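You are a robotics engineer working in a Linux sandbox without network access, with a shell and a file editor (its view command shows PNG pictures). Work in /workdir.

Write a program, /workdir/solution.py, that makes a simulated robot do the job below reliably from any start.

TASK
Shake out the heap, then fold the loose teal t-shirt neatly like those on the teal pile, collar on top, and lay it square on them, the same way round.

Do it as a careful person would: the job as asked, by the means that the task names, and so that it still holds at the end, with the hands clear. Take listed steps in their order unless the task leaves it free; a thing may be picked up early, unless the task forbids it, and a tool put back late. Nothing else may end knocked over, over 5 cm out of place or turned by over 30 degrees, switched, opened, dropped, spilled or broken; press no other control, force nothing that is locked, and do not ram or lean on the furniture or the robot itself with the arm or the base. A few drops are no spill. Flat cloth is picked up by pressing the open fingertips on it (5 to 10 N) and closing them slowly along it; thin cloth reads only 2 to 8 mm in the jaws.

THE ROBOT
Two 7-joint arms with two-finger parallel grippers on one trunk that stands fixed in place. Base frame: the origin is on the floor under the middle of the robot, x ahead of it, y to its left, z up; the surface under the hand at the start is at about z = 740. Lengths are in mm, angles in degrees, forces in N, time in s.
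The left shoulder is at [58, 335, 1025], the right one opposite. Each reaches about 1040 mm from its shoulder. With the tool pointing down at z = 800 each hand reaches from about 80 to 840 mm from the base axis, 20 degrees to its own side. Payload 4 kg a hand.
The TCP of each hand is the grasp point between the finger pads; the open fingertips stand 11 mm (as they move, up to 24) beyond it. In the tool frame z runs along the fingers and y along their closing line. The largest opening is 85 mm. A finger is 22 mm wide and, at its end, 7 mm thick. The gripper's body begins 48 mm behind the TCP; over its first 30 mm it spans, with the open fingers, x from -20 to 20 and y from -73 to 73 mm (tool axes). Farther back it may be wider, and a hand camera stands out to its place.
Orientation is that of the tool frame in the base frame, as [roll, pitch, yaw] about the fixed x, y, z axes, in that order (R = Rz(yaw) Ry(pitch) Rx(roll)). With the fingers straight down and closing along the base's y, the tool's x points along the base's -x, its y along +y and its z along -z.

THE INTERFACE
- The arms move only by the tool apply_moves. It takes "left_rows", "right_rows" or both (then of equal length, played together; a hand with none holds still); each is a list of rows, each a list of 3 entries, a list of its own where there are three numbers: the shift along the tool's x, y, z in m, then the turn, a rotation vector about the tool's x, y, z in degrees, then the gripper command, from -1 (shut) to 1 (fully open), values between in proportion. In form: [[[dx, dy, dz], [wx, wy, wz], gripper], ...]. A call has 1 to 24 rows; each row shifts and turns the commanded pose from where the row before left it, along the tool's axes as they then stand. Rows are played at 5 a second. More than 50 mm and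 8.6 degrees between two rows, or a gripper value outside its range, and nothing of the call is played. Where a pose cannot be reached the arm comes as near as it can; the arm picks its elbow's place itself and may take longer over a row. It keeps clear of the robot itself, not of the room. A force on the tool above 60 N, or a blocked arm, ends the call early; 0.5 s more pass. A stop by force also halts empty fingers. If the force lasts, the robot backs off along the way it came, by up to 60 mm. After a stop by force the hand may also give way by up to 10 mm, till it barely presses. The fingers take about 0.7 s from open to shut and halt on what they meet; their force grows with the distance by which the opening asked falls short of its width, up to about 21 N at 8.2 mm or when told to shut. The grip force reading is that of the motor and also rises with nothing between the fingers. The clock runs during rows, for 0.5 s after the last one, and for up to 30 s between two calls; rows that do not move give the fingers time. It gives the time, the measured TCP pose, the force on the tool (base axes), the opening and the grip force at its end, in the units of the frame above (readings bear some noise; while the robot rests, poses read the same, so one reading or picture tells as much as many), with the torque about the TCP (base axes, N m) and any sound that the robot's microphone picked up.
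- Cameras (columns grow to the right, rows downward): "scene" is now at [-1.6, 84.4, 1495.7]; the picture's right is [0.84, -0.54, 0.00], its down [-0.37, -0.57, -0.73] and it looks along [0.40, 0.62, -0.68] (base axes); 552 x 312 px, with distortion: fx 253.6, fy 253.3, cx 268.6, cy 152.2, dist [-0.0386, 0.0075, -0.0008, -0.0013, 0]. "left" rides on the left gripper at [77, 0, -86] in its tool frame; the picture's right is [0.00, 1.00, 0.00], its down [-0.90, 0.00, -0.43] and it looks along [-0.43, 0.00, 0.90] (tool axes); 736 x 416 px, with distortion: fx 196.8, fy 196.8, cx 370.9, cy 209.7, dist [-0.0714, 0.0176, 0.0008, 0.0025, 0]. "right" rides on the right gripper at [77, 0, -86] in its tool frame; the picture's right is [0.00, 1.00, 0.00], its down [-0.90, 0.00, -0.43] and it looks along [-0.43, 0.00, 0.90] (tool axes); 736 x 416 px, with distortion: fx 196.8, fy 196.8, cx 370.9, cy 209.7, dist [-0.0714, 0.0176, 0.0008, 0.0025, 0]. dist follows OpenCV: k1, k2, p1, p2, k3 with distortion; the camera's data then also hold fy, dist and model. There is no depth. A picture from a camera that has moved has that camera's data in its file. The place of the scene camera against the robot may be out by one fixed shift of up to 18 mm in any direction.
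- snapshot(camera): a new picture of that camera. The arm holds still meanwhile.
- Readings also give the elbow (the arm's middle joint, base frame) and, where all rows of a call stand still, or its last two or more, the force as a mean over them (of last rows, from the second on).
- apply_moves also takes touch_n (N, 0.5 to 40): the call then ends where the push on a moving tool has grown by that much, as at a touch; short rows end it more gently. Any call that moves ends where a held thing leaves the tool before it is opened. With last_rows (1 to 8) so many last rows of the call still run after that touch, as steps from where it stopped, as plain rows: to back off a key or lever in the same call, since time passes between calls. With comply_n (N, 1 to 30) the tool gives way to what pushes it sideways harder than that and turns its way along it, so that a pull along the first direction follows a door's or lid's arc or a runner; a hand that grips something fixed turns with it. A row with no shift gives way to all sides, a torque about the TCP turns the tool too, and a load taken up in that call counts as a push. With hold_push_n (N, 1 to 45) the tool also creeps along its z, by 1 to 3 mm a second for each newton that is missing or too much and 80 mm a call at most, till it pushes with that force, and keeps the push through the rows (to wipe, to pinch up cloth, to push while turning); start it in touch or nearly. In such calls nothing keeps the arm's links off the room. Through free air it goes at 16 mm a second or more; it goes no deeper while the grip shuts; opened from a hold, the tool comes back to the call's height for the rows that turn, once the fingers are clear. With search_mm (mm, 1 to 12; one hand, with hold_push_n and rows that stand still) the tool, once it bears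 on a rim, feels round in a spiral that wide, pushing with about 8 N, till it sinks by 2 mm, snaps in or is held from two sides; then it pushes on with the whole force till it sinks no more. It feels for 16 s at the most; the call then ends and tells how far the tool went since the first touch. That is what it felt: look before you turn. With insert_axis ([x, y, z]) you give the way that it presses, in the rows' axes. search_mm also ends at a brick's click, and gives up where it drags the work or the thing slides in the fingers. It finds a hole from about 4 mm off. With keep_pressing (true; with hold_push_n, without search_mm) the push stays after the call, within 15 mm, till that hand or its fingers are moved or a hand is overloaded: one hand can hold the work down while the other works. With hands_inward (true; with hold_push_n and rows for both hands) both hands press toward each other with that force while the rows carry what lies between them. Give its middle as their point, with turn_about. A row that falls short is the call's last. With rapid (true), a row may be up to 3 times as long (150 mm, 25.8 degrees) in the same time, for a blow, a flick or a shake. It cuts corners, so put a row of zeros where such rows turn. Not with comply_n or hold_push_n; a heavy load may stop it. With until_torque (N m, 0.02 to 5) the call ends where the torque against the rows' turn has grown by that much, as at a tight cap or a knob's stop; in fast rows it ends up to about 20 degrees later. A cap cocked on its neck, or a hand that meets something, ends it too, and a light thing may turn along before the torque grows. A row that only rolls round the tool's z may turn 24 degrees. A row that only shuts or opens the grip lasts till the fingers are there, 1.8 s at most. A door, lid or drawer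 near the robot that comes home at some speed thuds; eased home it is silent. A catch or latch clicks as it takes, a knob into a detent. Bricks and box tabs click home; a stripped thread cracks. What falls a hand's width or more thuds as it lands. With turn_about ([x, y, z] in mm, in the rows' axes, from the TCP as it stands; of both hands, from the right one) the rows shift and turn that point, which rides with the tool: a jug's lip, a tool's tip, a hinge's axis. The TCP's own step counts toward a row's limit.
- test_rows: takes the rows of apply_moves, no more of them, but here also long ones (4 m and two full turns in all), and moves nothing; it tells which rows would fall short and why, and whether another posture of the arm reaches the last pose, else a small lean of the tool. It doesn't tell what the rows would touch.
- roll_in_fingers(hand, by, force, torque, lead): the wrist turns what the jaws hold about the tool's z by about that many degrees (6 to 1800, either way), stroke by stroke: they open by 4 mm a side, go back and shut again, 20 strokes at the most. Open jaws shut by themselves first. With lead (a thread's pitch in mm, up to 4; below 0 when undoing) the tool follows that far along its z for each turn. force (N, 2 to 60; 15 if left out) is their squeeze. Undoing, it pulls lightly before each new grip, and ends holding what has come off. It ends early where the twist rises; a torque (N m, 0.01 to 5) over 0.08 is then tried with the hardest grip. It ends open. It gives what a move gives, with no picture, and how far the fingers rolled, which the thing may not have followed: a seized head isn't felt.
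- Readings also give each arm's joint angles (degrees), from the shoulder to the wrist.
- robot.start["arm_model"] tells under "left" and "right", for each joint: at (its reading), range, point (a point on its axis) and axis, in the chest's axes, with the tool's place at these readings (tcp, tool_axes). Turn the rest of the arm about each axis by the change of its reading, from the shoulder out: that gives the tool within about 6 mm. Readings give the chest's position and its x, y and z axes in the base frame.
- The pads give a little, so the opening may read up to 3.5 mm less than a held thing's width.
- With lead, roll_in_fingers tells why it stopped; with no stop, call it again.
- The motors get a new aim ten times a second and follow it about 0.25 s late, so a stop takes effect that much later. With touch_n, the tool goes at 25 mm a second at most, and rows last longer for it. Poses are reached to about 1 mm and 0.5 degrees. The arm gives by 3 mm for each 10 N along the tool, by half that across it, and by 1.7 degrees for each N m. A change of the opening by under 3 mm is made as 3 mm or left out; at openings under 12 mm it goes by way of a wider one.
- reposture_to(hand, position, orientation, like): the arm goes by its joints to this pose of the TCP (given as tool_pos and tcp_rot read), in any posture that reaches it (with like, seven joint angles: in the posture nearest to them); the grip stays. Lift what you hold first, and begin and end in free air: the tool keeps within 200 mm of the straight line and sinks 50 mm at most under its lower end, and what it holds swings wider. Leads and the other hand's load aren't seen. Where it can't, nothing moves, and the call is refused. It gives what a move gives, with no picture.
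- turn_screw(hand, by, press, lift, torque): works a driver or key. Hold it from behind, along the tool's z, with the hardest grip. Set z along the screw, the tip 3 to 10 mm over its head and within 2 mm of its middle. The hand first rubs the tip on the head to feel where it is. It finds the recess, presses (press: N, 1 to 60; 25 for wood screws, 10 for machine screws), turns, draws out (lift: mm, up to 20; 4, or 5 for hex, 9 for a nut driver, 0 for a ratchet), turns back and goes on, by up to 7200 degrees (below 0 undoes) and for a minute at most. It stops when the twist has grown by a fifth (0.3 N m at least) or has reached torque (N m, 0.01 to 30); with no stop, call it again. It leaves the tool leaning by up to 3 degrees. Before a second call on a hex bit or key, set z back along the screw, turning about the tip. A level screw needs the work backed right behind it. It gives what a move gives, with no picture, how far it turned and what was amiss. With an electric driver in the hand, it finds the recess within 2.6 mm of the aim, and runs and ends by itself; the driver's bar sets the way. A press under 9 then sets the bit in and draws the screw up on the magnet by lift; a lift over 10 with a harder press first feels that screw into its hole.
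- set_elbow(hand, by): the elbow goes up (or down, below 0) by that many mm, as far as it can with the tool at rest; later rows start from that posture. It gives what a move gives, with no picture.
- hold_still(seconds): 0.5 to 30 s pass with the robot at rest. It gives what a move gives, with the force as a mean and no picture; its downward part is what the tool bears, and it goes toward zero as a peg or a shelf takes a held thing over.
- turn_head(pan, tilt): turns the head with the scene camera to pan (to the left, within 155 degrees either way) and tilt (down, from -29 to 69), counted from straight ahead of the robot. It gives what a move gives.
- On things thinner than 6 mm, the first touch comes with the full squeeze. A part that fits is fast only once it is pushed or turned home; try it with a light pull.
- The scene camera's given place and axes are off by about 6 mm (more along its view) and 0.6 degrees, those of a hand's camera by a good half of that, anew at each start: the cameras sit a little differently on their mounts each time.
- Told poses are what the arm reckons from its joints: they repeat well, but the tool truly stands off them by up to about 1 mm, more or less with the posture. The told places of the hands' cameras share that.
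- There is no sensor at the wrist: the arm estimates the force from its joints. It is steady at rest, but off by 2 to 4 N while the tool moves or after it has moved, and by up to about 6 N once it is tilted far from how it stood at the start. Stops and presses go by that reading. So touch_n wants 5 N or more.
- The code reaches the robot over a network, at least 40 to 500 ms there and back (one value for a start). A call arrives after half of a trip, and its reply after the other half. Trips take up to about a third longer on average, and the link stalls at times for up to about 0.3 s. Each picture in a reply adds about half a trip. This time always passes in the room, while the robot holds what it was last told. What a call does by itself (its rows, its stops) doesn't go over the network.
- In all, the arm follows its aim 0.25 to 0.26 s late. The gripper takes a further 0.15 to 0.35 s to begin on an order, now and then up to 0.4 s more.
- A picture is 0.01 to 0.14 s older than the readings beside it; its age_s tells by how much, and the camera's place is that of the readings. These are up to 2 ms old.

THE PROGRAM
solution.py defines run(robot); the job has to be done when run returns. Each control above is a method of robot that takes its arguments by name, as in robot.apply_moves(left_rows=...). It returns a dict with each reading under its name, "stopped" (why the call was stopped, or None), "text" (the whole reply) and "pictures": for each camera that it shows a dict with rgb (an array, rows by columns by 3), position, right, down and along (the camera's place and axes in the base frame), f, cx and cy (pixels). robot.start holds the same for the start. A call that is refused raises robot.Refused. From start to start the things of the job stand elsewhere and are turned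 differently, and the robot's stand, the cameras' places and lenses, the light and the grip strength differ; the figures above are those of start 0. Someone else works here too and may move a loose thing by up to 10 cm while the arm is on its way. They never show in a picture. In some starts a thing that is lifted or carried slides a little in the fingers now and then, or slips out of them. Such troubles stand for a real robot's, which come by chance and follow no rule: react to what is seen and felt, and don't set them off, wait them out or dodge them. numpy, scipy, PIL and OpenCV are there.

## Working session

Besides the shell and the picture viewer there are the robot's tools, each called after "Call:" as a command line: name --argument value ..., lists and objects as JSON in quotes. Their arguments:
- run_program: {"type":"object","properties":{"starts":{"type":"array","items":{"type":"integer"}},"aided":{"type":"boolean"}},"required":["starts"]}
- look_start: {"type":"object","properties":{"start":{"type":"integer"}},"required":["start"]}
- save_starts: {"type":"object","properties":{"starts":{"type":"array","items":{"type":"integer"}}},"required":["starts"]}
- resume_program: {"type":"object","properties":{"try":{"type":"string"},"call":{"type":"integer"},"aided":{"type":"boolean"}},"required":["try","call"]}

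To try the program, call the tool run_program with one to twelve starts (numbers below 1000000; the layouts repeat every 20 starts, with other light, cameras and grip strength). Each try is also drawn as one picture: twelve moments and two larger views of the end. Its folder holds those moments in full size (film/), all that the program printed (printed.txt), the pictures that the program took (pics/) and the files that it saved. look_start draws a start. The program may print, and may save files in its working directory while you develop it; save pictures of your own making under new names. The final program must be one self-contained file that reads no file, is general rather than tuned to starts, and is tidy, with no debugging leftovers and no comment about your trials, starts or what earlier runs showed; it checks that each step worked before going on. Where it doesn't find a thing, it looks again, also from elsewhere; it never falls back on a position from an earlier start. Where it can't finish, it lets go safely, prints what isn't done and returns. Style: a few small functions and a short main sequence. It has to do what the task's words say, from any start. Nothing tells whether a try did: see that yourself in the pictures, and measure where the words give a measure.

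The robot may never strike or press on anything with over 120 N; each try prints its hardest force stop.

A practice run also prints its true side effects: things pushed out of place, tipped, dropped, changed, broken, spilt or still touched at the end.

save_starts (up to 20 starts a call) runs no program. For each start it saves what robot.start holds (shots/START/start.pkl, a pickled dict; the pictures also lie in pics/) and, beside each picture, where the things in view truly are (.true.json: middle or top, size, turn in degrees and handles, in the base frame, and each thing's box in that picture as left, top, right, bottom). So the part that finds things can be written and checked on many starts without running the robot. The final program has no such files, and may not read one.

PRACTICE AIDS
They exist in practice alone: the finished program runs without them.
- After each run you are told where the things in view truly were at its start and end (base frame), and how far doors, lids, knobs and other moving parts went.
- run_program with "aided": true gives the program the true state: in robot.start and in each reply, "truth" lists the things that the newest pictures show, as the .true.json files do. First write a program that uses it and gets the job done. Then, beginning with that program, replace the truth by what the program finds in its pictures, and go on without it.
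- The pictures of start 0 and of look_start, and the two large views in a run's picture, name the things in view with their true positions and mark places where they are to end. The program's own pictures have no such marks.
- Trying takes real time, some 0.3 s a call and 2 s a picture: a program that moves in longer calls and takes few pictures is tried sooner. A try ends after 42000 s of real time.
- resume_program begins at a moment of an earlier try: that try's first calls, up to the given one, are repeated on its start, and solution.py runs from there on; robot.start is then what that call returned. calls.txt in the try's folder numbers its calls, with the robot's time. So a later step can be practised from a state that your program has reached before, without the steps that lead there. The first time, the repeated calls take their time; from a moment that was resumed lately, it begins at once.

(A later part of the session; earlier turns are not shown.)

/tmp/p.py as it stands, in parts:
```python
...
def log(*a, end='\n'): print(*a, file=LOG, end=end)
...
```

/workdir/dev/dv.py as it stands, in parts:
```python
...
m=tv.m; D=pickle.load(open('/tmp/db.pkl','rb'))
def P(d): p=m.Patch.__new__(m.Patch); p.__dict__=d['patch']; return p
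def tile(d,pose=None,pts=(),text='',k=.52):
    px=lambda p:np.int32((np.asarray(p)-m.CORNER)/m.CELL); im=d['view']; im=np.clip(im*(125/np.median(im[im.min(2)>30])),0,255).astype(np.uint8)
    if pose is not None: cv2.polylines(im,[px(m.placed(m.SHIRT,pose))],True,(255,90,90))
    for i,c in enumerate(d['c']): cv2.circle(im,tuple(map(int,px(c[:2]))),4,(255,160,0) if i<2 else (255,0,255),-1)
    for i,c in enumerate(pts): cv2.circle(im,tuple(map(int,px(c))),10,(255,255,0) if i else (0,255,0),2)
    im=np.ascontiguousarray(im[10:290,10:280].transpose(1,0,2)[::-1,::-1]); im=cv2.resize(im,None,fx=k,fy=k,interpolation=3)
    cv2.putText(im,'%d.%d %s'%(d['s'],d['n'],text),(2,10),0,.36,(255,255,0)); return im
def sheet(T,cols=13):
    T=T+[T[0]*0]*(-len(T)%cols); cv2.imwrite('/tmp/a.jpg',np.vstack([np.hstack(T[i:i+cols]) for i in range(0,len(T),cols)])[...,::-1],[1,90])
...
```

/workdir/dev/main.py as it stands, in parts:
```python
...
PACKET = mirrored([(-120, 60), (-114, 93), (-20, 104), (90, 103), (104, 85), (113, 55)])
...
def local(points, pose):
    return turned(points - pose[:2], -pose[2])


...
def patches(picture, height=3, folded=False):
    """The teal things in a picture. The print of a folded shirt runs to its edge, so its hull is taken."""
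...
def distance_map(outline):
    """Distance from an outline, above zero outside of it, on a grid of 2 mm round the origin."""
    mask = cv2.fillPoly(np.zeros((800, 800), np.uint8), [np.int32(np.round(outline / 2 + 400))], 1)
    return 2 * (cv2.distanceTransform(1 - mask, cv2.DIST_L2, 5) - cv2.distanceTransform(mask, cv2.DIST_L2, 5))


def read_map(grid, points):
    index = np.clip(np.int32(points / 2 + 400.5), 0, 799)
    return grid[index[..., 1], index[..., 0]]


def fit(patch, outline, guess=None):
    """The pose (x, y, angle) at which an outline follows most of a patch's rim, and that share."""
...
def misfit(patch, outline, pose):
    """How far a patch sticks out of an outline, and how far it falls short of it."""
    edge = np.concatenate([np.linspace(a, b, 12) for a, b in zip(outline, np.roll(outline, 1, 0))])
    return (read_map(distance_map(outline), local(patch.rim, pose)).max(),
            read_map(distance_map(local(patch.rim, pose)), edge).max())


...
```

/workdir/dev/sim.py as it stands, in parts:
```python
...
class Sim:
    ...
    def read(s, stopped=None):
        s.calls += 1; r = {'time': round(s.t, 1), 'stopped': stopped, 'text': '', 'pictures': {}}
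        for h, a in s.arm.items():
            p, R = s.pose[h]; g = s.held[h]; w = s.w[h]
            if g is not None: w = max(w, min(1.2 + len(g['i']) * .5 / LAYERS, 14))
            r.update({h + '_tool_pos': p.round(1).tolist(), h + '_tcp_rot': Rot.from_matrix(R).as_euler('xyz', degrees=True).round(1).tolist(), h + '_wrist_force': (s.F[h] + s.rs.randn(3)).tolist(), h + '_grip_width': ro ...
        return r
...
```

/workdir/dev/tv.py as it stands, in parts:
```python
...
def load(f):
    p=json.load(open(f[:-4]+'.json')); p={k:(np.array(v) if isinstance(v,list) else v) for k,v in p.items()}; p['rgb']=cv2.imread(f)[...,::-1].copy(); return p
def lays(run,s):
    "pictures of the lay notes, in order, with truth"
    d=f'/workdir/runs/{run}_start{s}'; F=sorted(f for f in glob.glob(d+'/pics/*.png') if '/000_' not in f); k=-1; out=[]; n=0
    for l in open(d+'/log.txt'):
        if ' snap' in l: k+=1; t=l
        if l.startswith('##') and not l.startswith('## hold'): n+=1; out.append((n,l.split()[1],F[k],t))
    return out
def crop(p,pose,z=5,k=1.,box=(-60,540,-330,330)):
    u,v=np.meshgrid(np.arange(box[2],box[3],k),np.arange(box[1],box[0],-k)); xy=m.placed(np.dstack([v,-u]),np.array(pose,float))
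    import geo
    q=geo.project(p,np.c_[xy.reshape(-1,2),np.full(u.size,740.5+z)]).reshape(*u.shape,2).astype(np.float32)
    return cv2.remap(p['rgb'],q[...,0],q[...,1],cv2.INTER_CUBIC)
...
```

View /tmp/a.jpg

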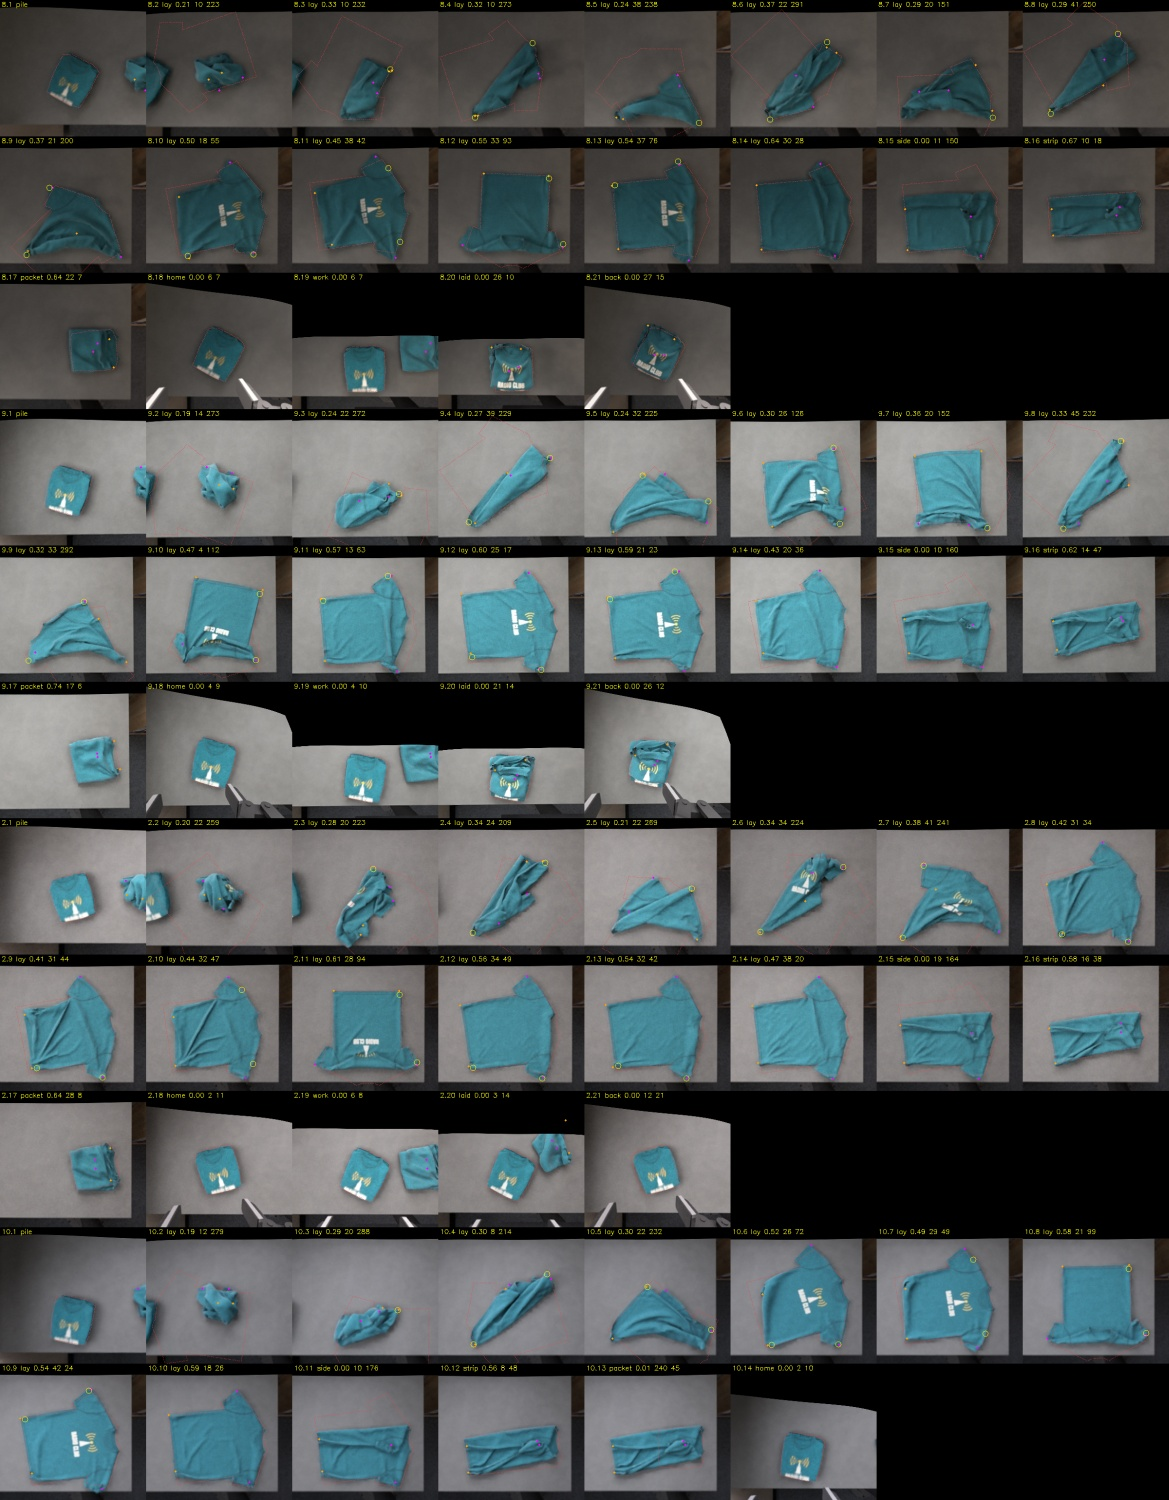

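```bash
cd /workdir/dev; cat db.py ev.py dv.py; ls -la /tmp/db.pkl; tail -c 1500 ../runs/010_start8/printed.txt; grep snap ../runs/010_start8/log.txt | tail -12 | cut -c1-220
```

```text
# all recorded lays -> /tmp/db.pkl (run, start, n, view, patch, truth corners, neck, open)
import sys,re,pickle,glob,numpy as np,tv
m=tv.m; D=[]
for run in sys.argv[1:]:
  for d in sorted(glob.glob(f'/workdir/runs/{run}_start*'),key=lambda d:int(d.split('start')[1])):
    s=int(d.split('start')[1])
    for n,kind,f,t in tv.lays(run,s):
        if kind!='lay': continue
        p=tv.load(f); q=re.search(r"snap truth (\[.*?\]) neck (\S+ \S+ \S+) open (\S+)",t)
        c=np.array([list(map(float,x.split())) for x in eval(q[1])]); P=min(m.patches(p),key=lambda P:np.linalg.norm(P.centre-c[:,:2].mean(0)))
        D.append(dict(run=run,s=s,n=n,f=f,view=m.top_view(p,3),patch=P.__dict__,c=c,neck=np.array(list(map(float,q[2].split()))),open=float(q[3])))
pickle.dump(D,open('/tmp/db.pkl','wb')); print(len(D))
from dv import *
from numpy.linalg import norm
T=[]; ok=0; n=0
for d in D:
    p=P(d)
    if p.area<100000: continue
    best=max(((*m.fit(p,m.SHIRT*[k,1]),k) for k in (1,.9,.8)),key=lambda r:r[1]); pose,sc,k=best
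    picks=[p.corner(m.placed((x*k,y),pose),m.turned(o,pose[2])) for x,y,o in ((0,174,(-1,1)),(0,-174,(-1,-1)),(358,268,(0,1)),(358,-268,(0,-1)))]
    c=d['c'][:,:2]; e=[int(norm(c[2*(i//2):2*(i//2)+2]-q,axis=1).min()) for i,q in enumerate(picks)]; n+=1
    if max(e)>45 or p.area<125000:
        t=tile(d,None,picks,'%.2f %dk %.1f'%(sc,p.area/1000,k),.68); cv2.putText(t,str(e),(2,175),0,.36,(255,255,255)); T.append(t)
    else: ok+=1; print('%.2f'%sc,end=' ')
print(ok,n); sheet(T,10)
import sys,pickle,cv2,numpy as np,tv
m=tv.m; D=pickle.load(open('/tmp/db.pkl','rb'))
def P(d): p=m.Patch.__new__(m.Patch); p.__dict__=d['patch']; return p
def tile(d,pose=None,pts=(),text='',k=.52):
    px=lambda p:np.int32((np.asarray(p)-m.CORNER)/m.CELL); im=d['view']; im=np.clip(im*(125/np.median(im[im.min(2)>30])),0,255).astype(np.uint8)
    if pose is not None: cv2.polylines(im,[px(m.placed(m.SHIRT,pose))],True,(255,90,90))
    for i,c in enumerate(d['c']): cv2.circle(im,tuple(map(int,px(c[:2]))),4,(255,160,0) if i<2 else (255,0,255),-1)
    for i,c in enumerate(pts): cv2.circle(im,tuple(map(int,px(c))),10,(255,255,0) if i else (0,255,0),2)
    im=np.ascontiguousarray(im[10:290,10:280].transpose(1,0,2)[::-1,::-1]); im=cv2.resize(im,None,fx=k,fy=k,interpolation=3)
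    cv2.putText(im,'%d.%d %s'%(d['s'],d['n'],text),(2,10),0,.36,(255,255,0)); return im
def sheet(T,cols=13):
    T=T+[T[0]*0]*(-len(T)%cols); cv2.imwrite('/tmp/a.jpg',np.vstack([np.hstack(T[i:i+cols]) for i in range(0,len(T),cols)])[...,::-1],[1,90])
if __name__=='__main__':
    T=[]
    for s in range(12):
        R=[]
        for d in [d for d in D if d['s']==s]:
            p=P(d); pose,sc=m.fit(p,m.SHIRT); R.append(tile(d,pose if sc>.38 else None,text='%.2f %dk %.2f'%(sc,p.area/1000,d['open'])))
        T+=R+[R[0]*0]*(13-len(R))
    sheet(T)
-rw-r--r-- 1 agent agent 131900700 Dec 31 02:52 /tmp/db.pkl
c148 snap truth ['450 26 777', '588 27 774', '519 90 756', '560 70 762'] neck 534 -36 742 open 0.29 top 783.0 
c151 snap truth ['438 -15 757', '584 9 765', '519 91 757', '560 69 764'] neck 534 -36 742 open 0.29 top 787.0 
c153 snap truth ['438 -15 757', '584 9 765', '519 91 757', '560 69 764'] neck 534 -36 742 open 0.29 top 787.0 
c155 snap truth ['438 -15 757', '584 9 765', '519 91 757', '560 69 764'] neck 534 -36 742 open 0.29 top 787.0 pile 503 830 771 -26.0 pile 513 834 750 -28.0 
c161 snap truth ['438 -15 757', '584 9 765', '519 91 757', '560 69 764'] neck 534 -36 742 open 0.29 top 787.0 pile 422 402 771 3.0 pile 436 411 750 3.0 
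c166 snap truth ['429 19 795', '582 34 782', '519 90 757', '559 70 763'] neck 532 11 774 open 0.24 top 801.0 pile 422 402 771 3.0 pile 436 411 750 3.0 
c167 snap truth ['429 19 795', '582 34 782', '519 90 757', '559 70 763'] neck 532 11 774 open 0.24 top 801.0 pile 422 402 771 3.0 pile 436 411 750 3.0 
c169 snap truth ['421 203 974', '566 216 952', '510 216 851', '556 239 886'] neck 518 196 944 open 0.08 top 975.0 pile 422 402 771 3.0 pile 436 411 750 3.0 
c171 snap truth ['295 499 1016', '301 343 1010', '315 411 901', '311 366 917'] neck 277 398 1000 open 0.08 top 1026.0 pile 422 402 771 3.0 pile 436 411 750 3.0 
c173 snap truth ['499 506 819', '511 351 816', '412 419 790', '433 372 791'] neck 486 405 807 open 0.23 top 831.0 pile 422 402 771 3.0 pile 436 411 750 3.0 
c176 snap truth ['541 511 799', '534 360 794', '419 420 790', '438 373 791'] neck 553 403 794 open 0.26 top 830.0 pile 422 402 771 3.0 pile 436 411 750 3.0 
c182 snap truth ['654 885 797', '583 750 793', '504 853 790', '502 803 791'] neck 618 780 790 open 0.27 top 829.0 pile 499 835 771 -22.0 pile 505 827 750 -21.0 
```

```bash
cd /workdir/dev; python - <<'E'
import tv,cv2,numpy as np,glob
L=tv.lays('010',8); R=[]
for n,pose,z in ((17,(525,83,-86),18),(19,(435,404,3),40),(20,(435,404,3),58),(21,(511,828,-27),58)):
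    e=[x for x in L if x[0]==n][0]; p=tv.load(e[2]); im=tv.crop(p,pose,z,.7,(-165,165,-160,160)); im=np.clip(im*(120/np.median(im)),0,255).astype(np.uint8)
    cv2.polylines(im,[np.int32(np.c_[160-tv.m.PACKET[:,1],165-tv.m.PACKET[:,0]]/.7)],True,(255,60,60)); R.append(im)
cv2.imwrite('/tmp/a.jpg',np.hstack(R)[...,::-1])
E
ls ../runs/010_start8/film
```

```text
00_0s.png
01_28s.png
02_54s.png
03_82s.png
04_109s.png
05_142s.png
06_171s.png
07_213s.png
08_268s.png
09_298s.png
10_354s.png
11_381s.png
```

View /tmp/a.jpg

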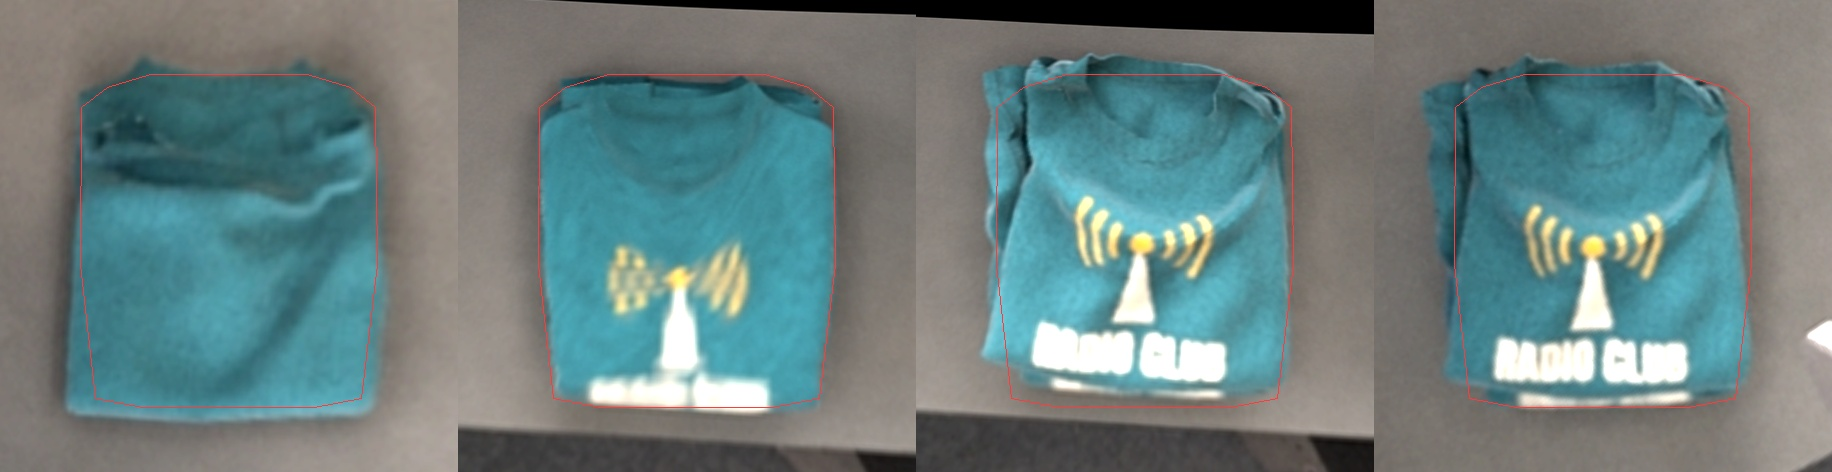

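```bash
cd /workdir/dev; cat > ev2.py <<'E'
from dv import *
from numpy.linalg import norm
T=[]
for d in D:
    p=P(d)
    if p.area<150000: continue
    pose,sc=m.fit(p,m.SHIRT); q=m.local(p.rim,pose); G=m.distance_map(q)
    sh=lambda pts:m.read_map(G,np.array(pts,float)).max()
    mid=q[abs(q[:,1])<70]; L=np.percentile(mid[mid[:,0]>240,0],50)-np.percentile(mid[mid[:,0]<240,0],50)
    t=tile(d,pose,(),'%.2f %dk o%d'%(sc,p.area/1000,m.misfit(p,m.SHIRT,pose)[0]),.68)
    cv2.putText(t,'n%d h%d c%d s%d L%d'%(sh([(472,55),(472,-55),(460,0),(450,104),(450,-104)]),sh([(0,100),(0,0),(0,-100)]),sh([(0,174),(0,-174)]),sh([(358,268),(358,-268)]),L),(2,184),0,.38,(255,255,255)); T.append(t)
sheet(T,10)
E
python ev2.py
```

```text
(no output)
```

View /tmp/a.jpg

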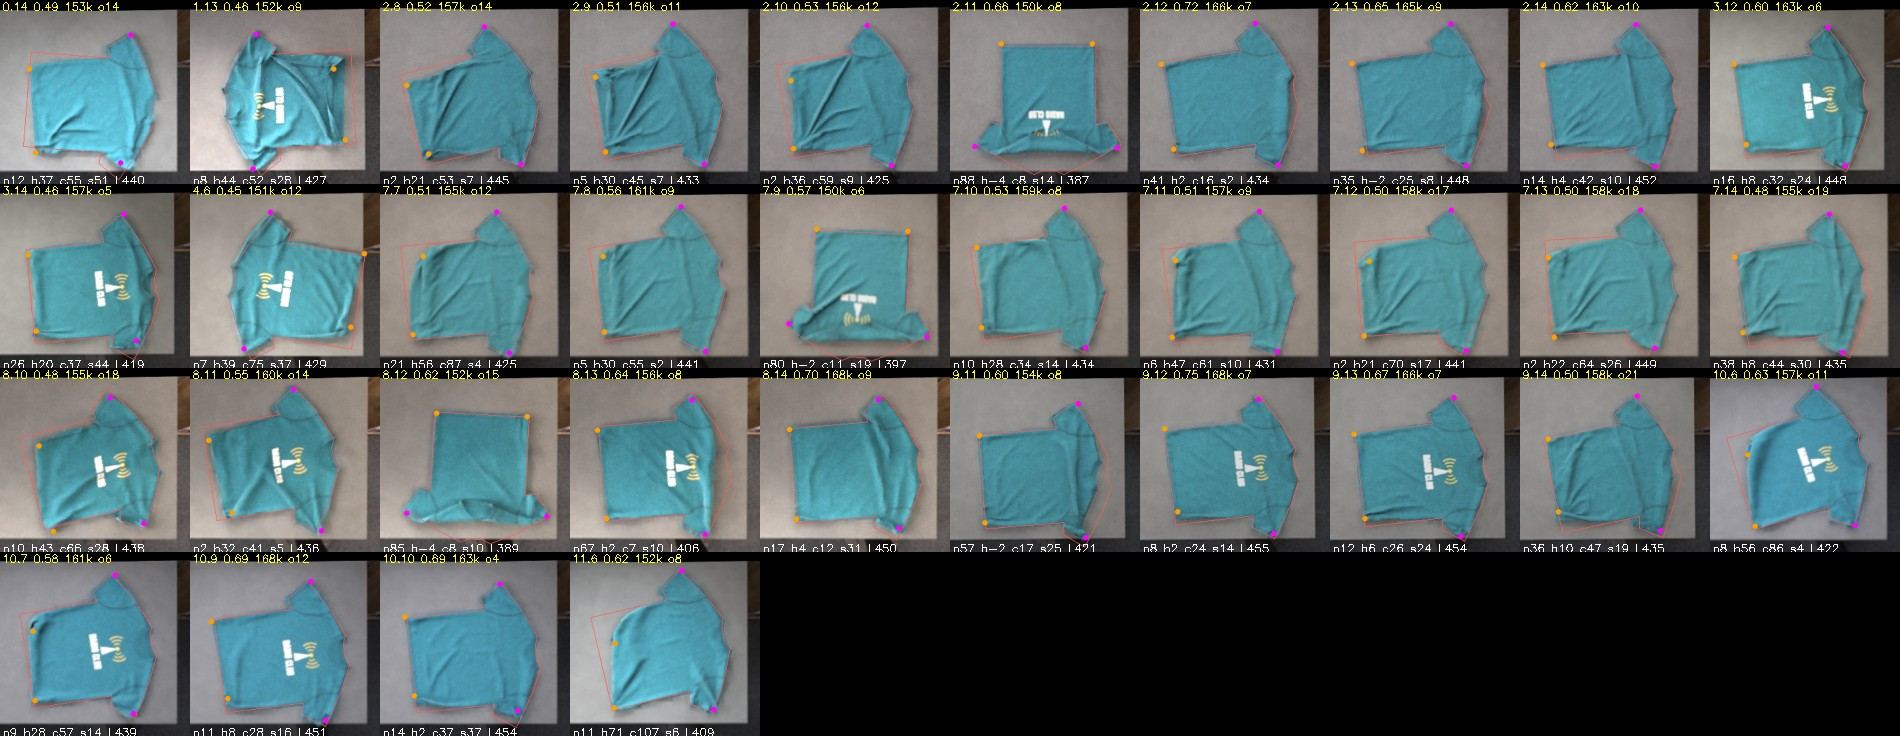

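```bash
cd /workdir/dev
python - <<'E'
import tv,re,numpy as np
m=tv.m
for s in (2,8,9,10):
    L=tv.lays('010',s); k=[i for i,e in enumerate(L) if e[1]=='side'][0]; pose=None
    for e in L[k-1:k+2]:
        P=max(m.patches(tv.load(e[2]),3 if pose is None else 8),key=lambda q:q.area)
        if pose is None: pose=m.fit(P,m.SHIRT)[0]
        q=m.local(P.rim,pose); c=np.array([list(map(float,x.split())) for x in eval(re.search(r"truth (\[.*?\])",e[3])[1])]); nk=np.array(list(map(float,re.search(r"neck (\S+ \S+)",e[3])[1].split())))
        w=[(int(q[abs(q[:,0]-v)<4,1].min()),int(q[abs(q[:,0]-v)<4,1].max())) for v in (40,150,250,350,420)]
        print(s,e[1],w,'corners',np.int32(m.local(c[:,:2],pose)).tolist(),'neck',np.int32(m.local(nk,pose)))
    T=open(f'../runs/010_start{s}/log.txt').read().split('\n'); i=[j for j,l in enumerate(T) if l.startswith('## side')][0]
    for j in list(range(i-5,i-2))+list(range(i+4,i+7)):
        g=re.findall(r'\| [LR] (\S+ \S+ \S+)',T[j]); print('   ',T[j].split()[0],[np.int32(m.local(np.array(list(map(float,x.split()))[:2]),pose)).tolist()+[int(x.split()[2])-740] for x in g],end='')
    print()
E
```

```text
2 lay [(-132, 173), (-152, 172), (-170, 173), (-257, 266), (-143, 180)] corners [[-14, -116], [-1, 175], [360, 268], [348, -256]] neck [452  -3]
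2 side [(-132, 101), (-152, 93), (-170, 89), (-257, 77), (-143, 71)] corners [[-14, -116], [-4, 75], [350, -22], [348, -256]] neck [452  -3]
2 strip [(-130, 85), (-109, 86), (-107, 85), (-108, 77), (-108, 71)] corners [[-7, -122], [-10, 60], [348, -15], [353, 28]] neck [452  -3]
    c128 [[21, 82, 36], [340, -21, 36]]    c129 []    c130 [[21, 47, 123], [339, -55, 120]]    c136 [[8, -95, 49], [344, -223, 50]]    c137 [[9, -113, 37], [347, -11, 38]]    c138 []
8 lay [(-167, 176), (-174, 177), (-178, 176), (-229, 250), (-172, 146)] corners [[-3, -160], [1, 171], [336, 251], [368, -224]] neck [456  -8]
8 side [(-167, 106), (-174, 109), (-178, 105), (-229, 91), (-162, 93)] corners [[-4, -161], [1, 48], [334, -18], [368, -224]] neck [456  -9]
8 strip [(-94, 106), (-104, 109), (-100, 105), (-96, 94), (-94, 93)] corners [[-2, -86], [1, 48], [330, -12], [351, 26]] neck [457  -8]
    c128 [[14, 73, 37], [322, 0, 38]]    c129 []    c130 [[15, 39, 122], [323, -34, 122]]    c136 [[14, -125, 51], [370, -206, 50]]    c137 [[17, -88, 36], [369, -15, 36]]    c138 []
9 lay [(-134, 172), (-160, 175), (-174, 174), (-250, 259), (-109, 169)] corners [[1, -93], [19, 174], [374, 260], [353, -240]] neck [450 -13]
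9 side [(-132, 103), (-160, 100), (-171, 90), (-248, 85), (-104, 79)] corners [[1, -93], [15, 81], [352, -17], [353, -240]] neck [450 -13]
9 strip [(-114, 93), (-109, 95), (-105, 90), (-110, 85), (-99, 79)] corners [[1, -75], [11, 71], [361, 0], [358, 16]] neck [450 -13]
    c128 [[33, 89, 37], [336, -6, 38]]    c129 []    c130 [[32, 54, 121], [334, -39, 123]]    c136 [[5, -92, 51], [338, -215, 50]]    c137 [[9, -105, 36], [341, -10, 37]]    c138 []
10 lay [(-140, 171), (-167, 175), (-172, 174), (-220, 262), (-144, 174)] corners [[0, -113], [-5, 179], [355, 261], [371, -207]] neck [460  -2]
10 side [(-142, 86), (-167, 82), (-172, 76), (-218, 73), (-144, 74)] corners [[0, -113], [2, 52], [369, -16], [370, -205]] neck [460   0]
10 strip [(-127, 58), (-116, 67), (-109, 71), (-100, 73), (-92, 74)] corners [[-6, -116], [0, 19], [370, -13], [363, 5]] neck [461   0]
    c88 [[17, 67, 38], [345, 8, 38]]    c89 []    c90 [[19, 34, 122], [347, -25, 122]]    c96 [[12, -99, 49], [372, -195, 50]]    c97 [[15, -121, 37], [365, -17, 35]]    c98 []
```

```bash
cd /workdir/dev; python - <<'E'
import tv,cv2,numpy as np
m=tv.m; R=[]
for s in (2,10):
    L=tv.lays('010',s); k=[i for i,e in enumerate(L) if e[1]=='side'][0]; pose=None
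    for e in L[k-1:k+2]:
        p=tv.load(e[2]); P=max(m.patches(p,3),key=lambda q:q.area)
        if pose is None: pose=m.fit(P,m.SHIRT)[0]
        im=tv.crop(p,pose,6,1.,(-30,500,-290,290) if e[1]=='lay' else (-30,500,-140,290) if e[1]=='side' else (-30,500,-140,140)); im=np.clip(im*(125/np.median(im)),0,255).astype(np.uint8); c=290 if e[1]=='lay' else 140
        for g in (-104,0,104): im[::5,c+g]=255,255,0
        R.append(im[:,60:] if e[1]=='lay' and 0 else im)
im=np.vstack([np.hstack(R[:3]),np.hstack(R[3:])]); cv2.imwrite('/tmp/a.jpg',im[...,::-1])
E
```

```text
(no output)
```

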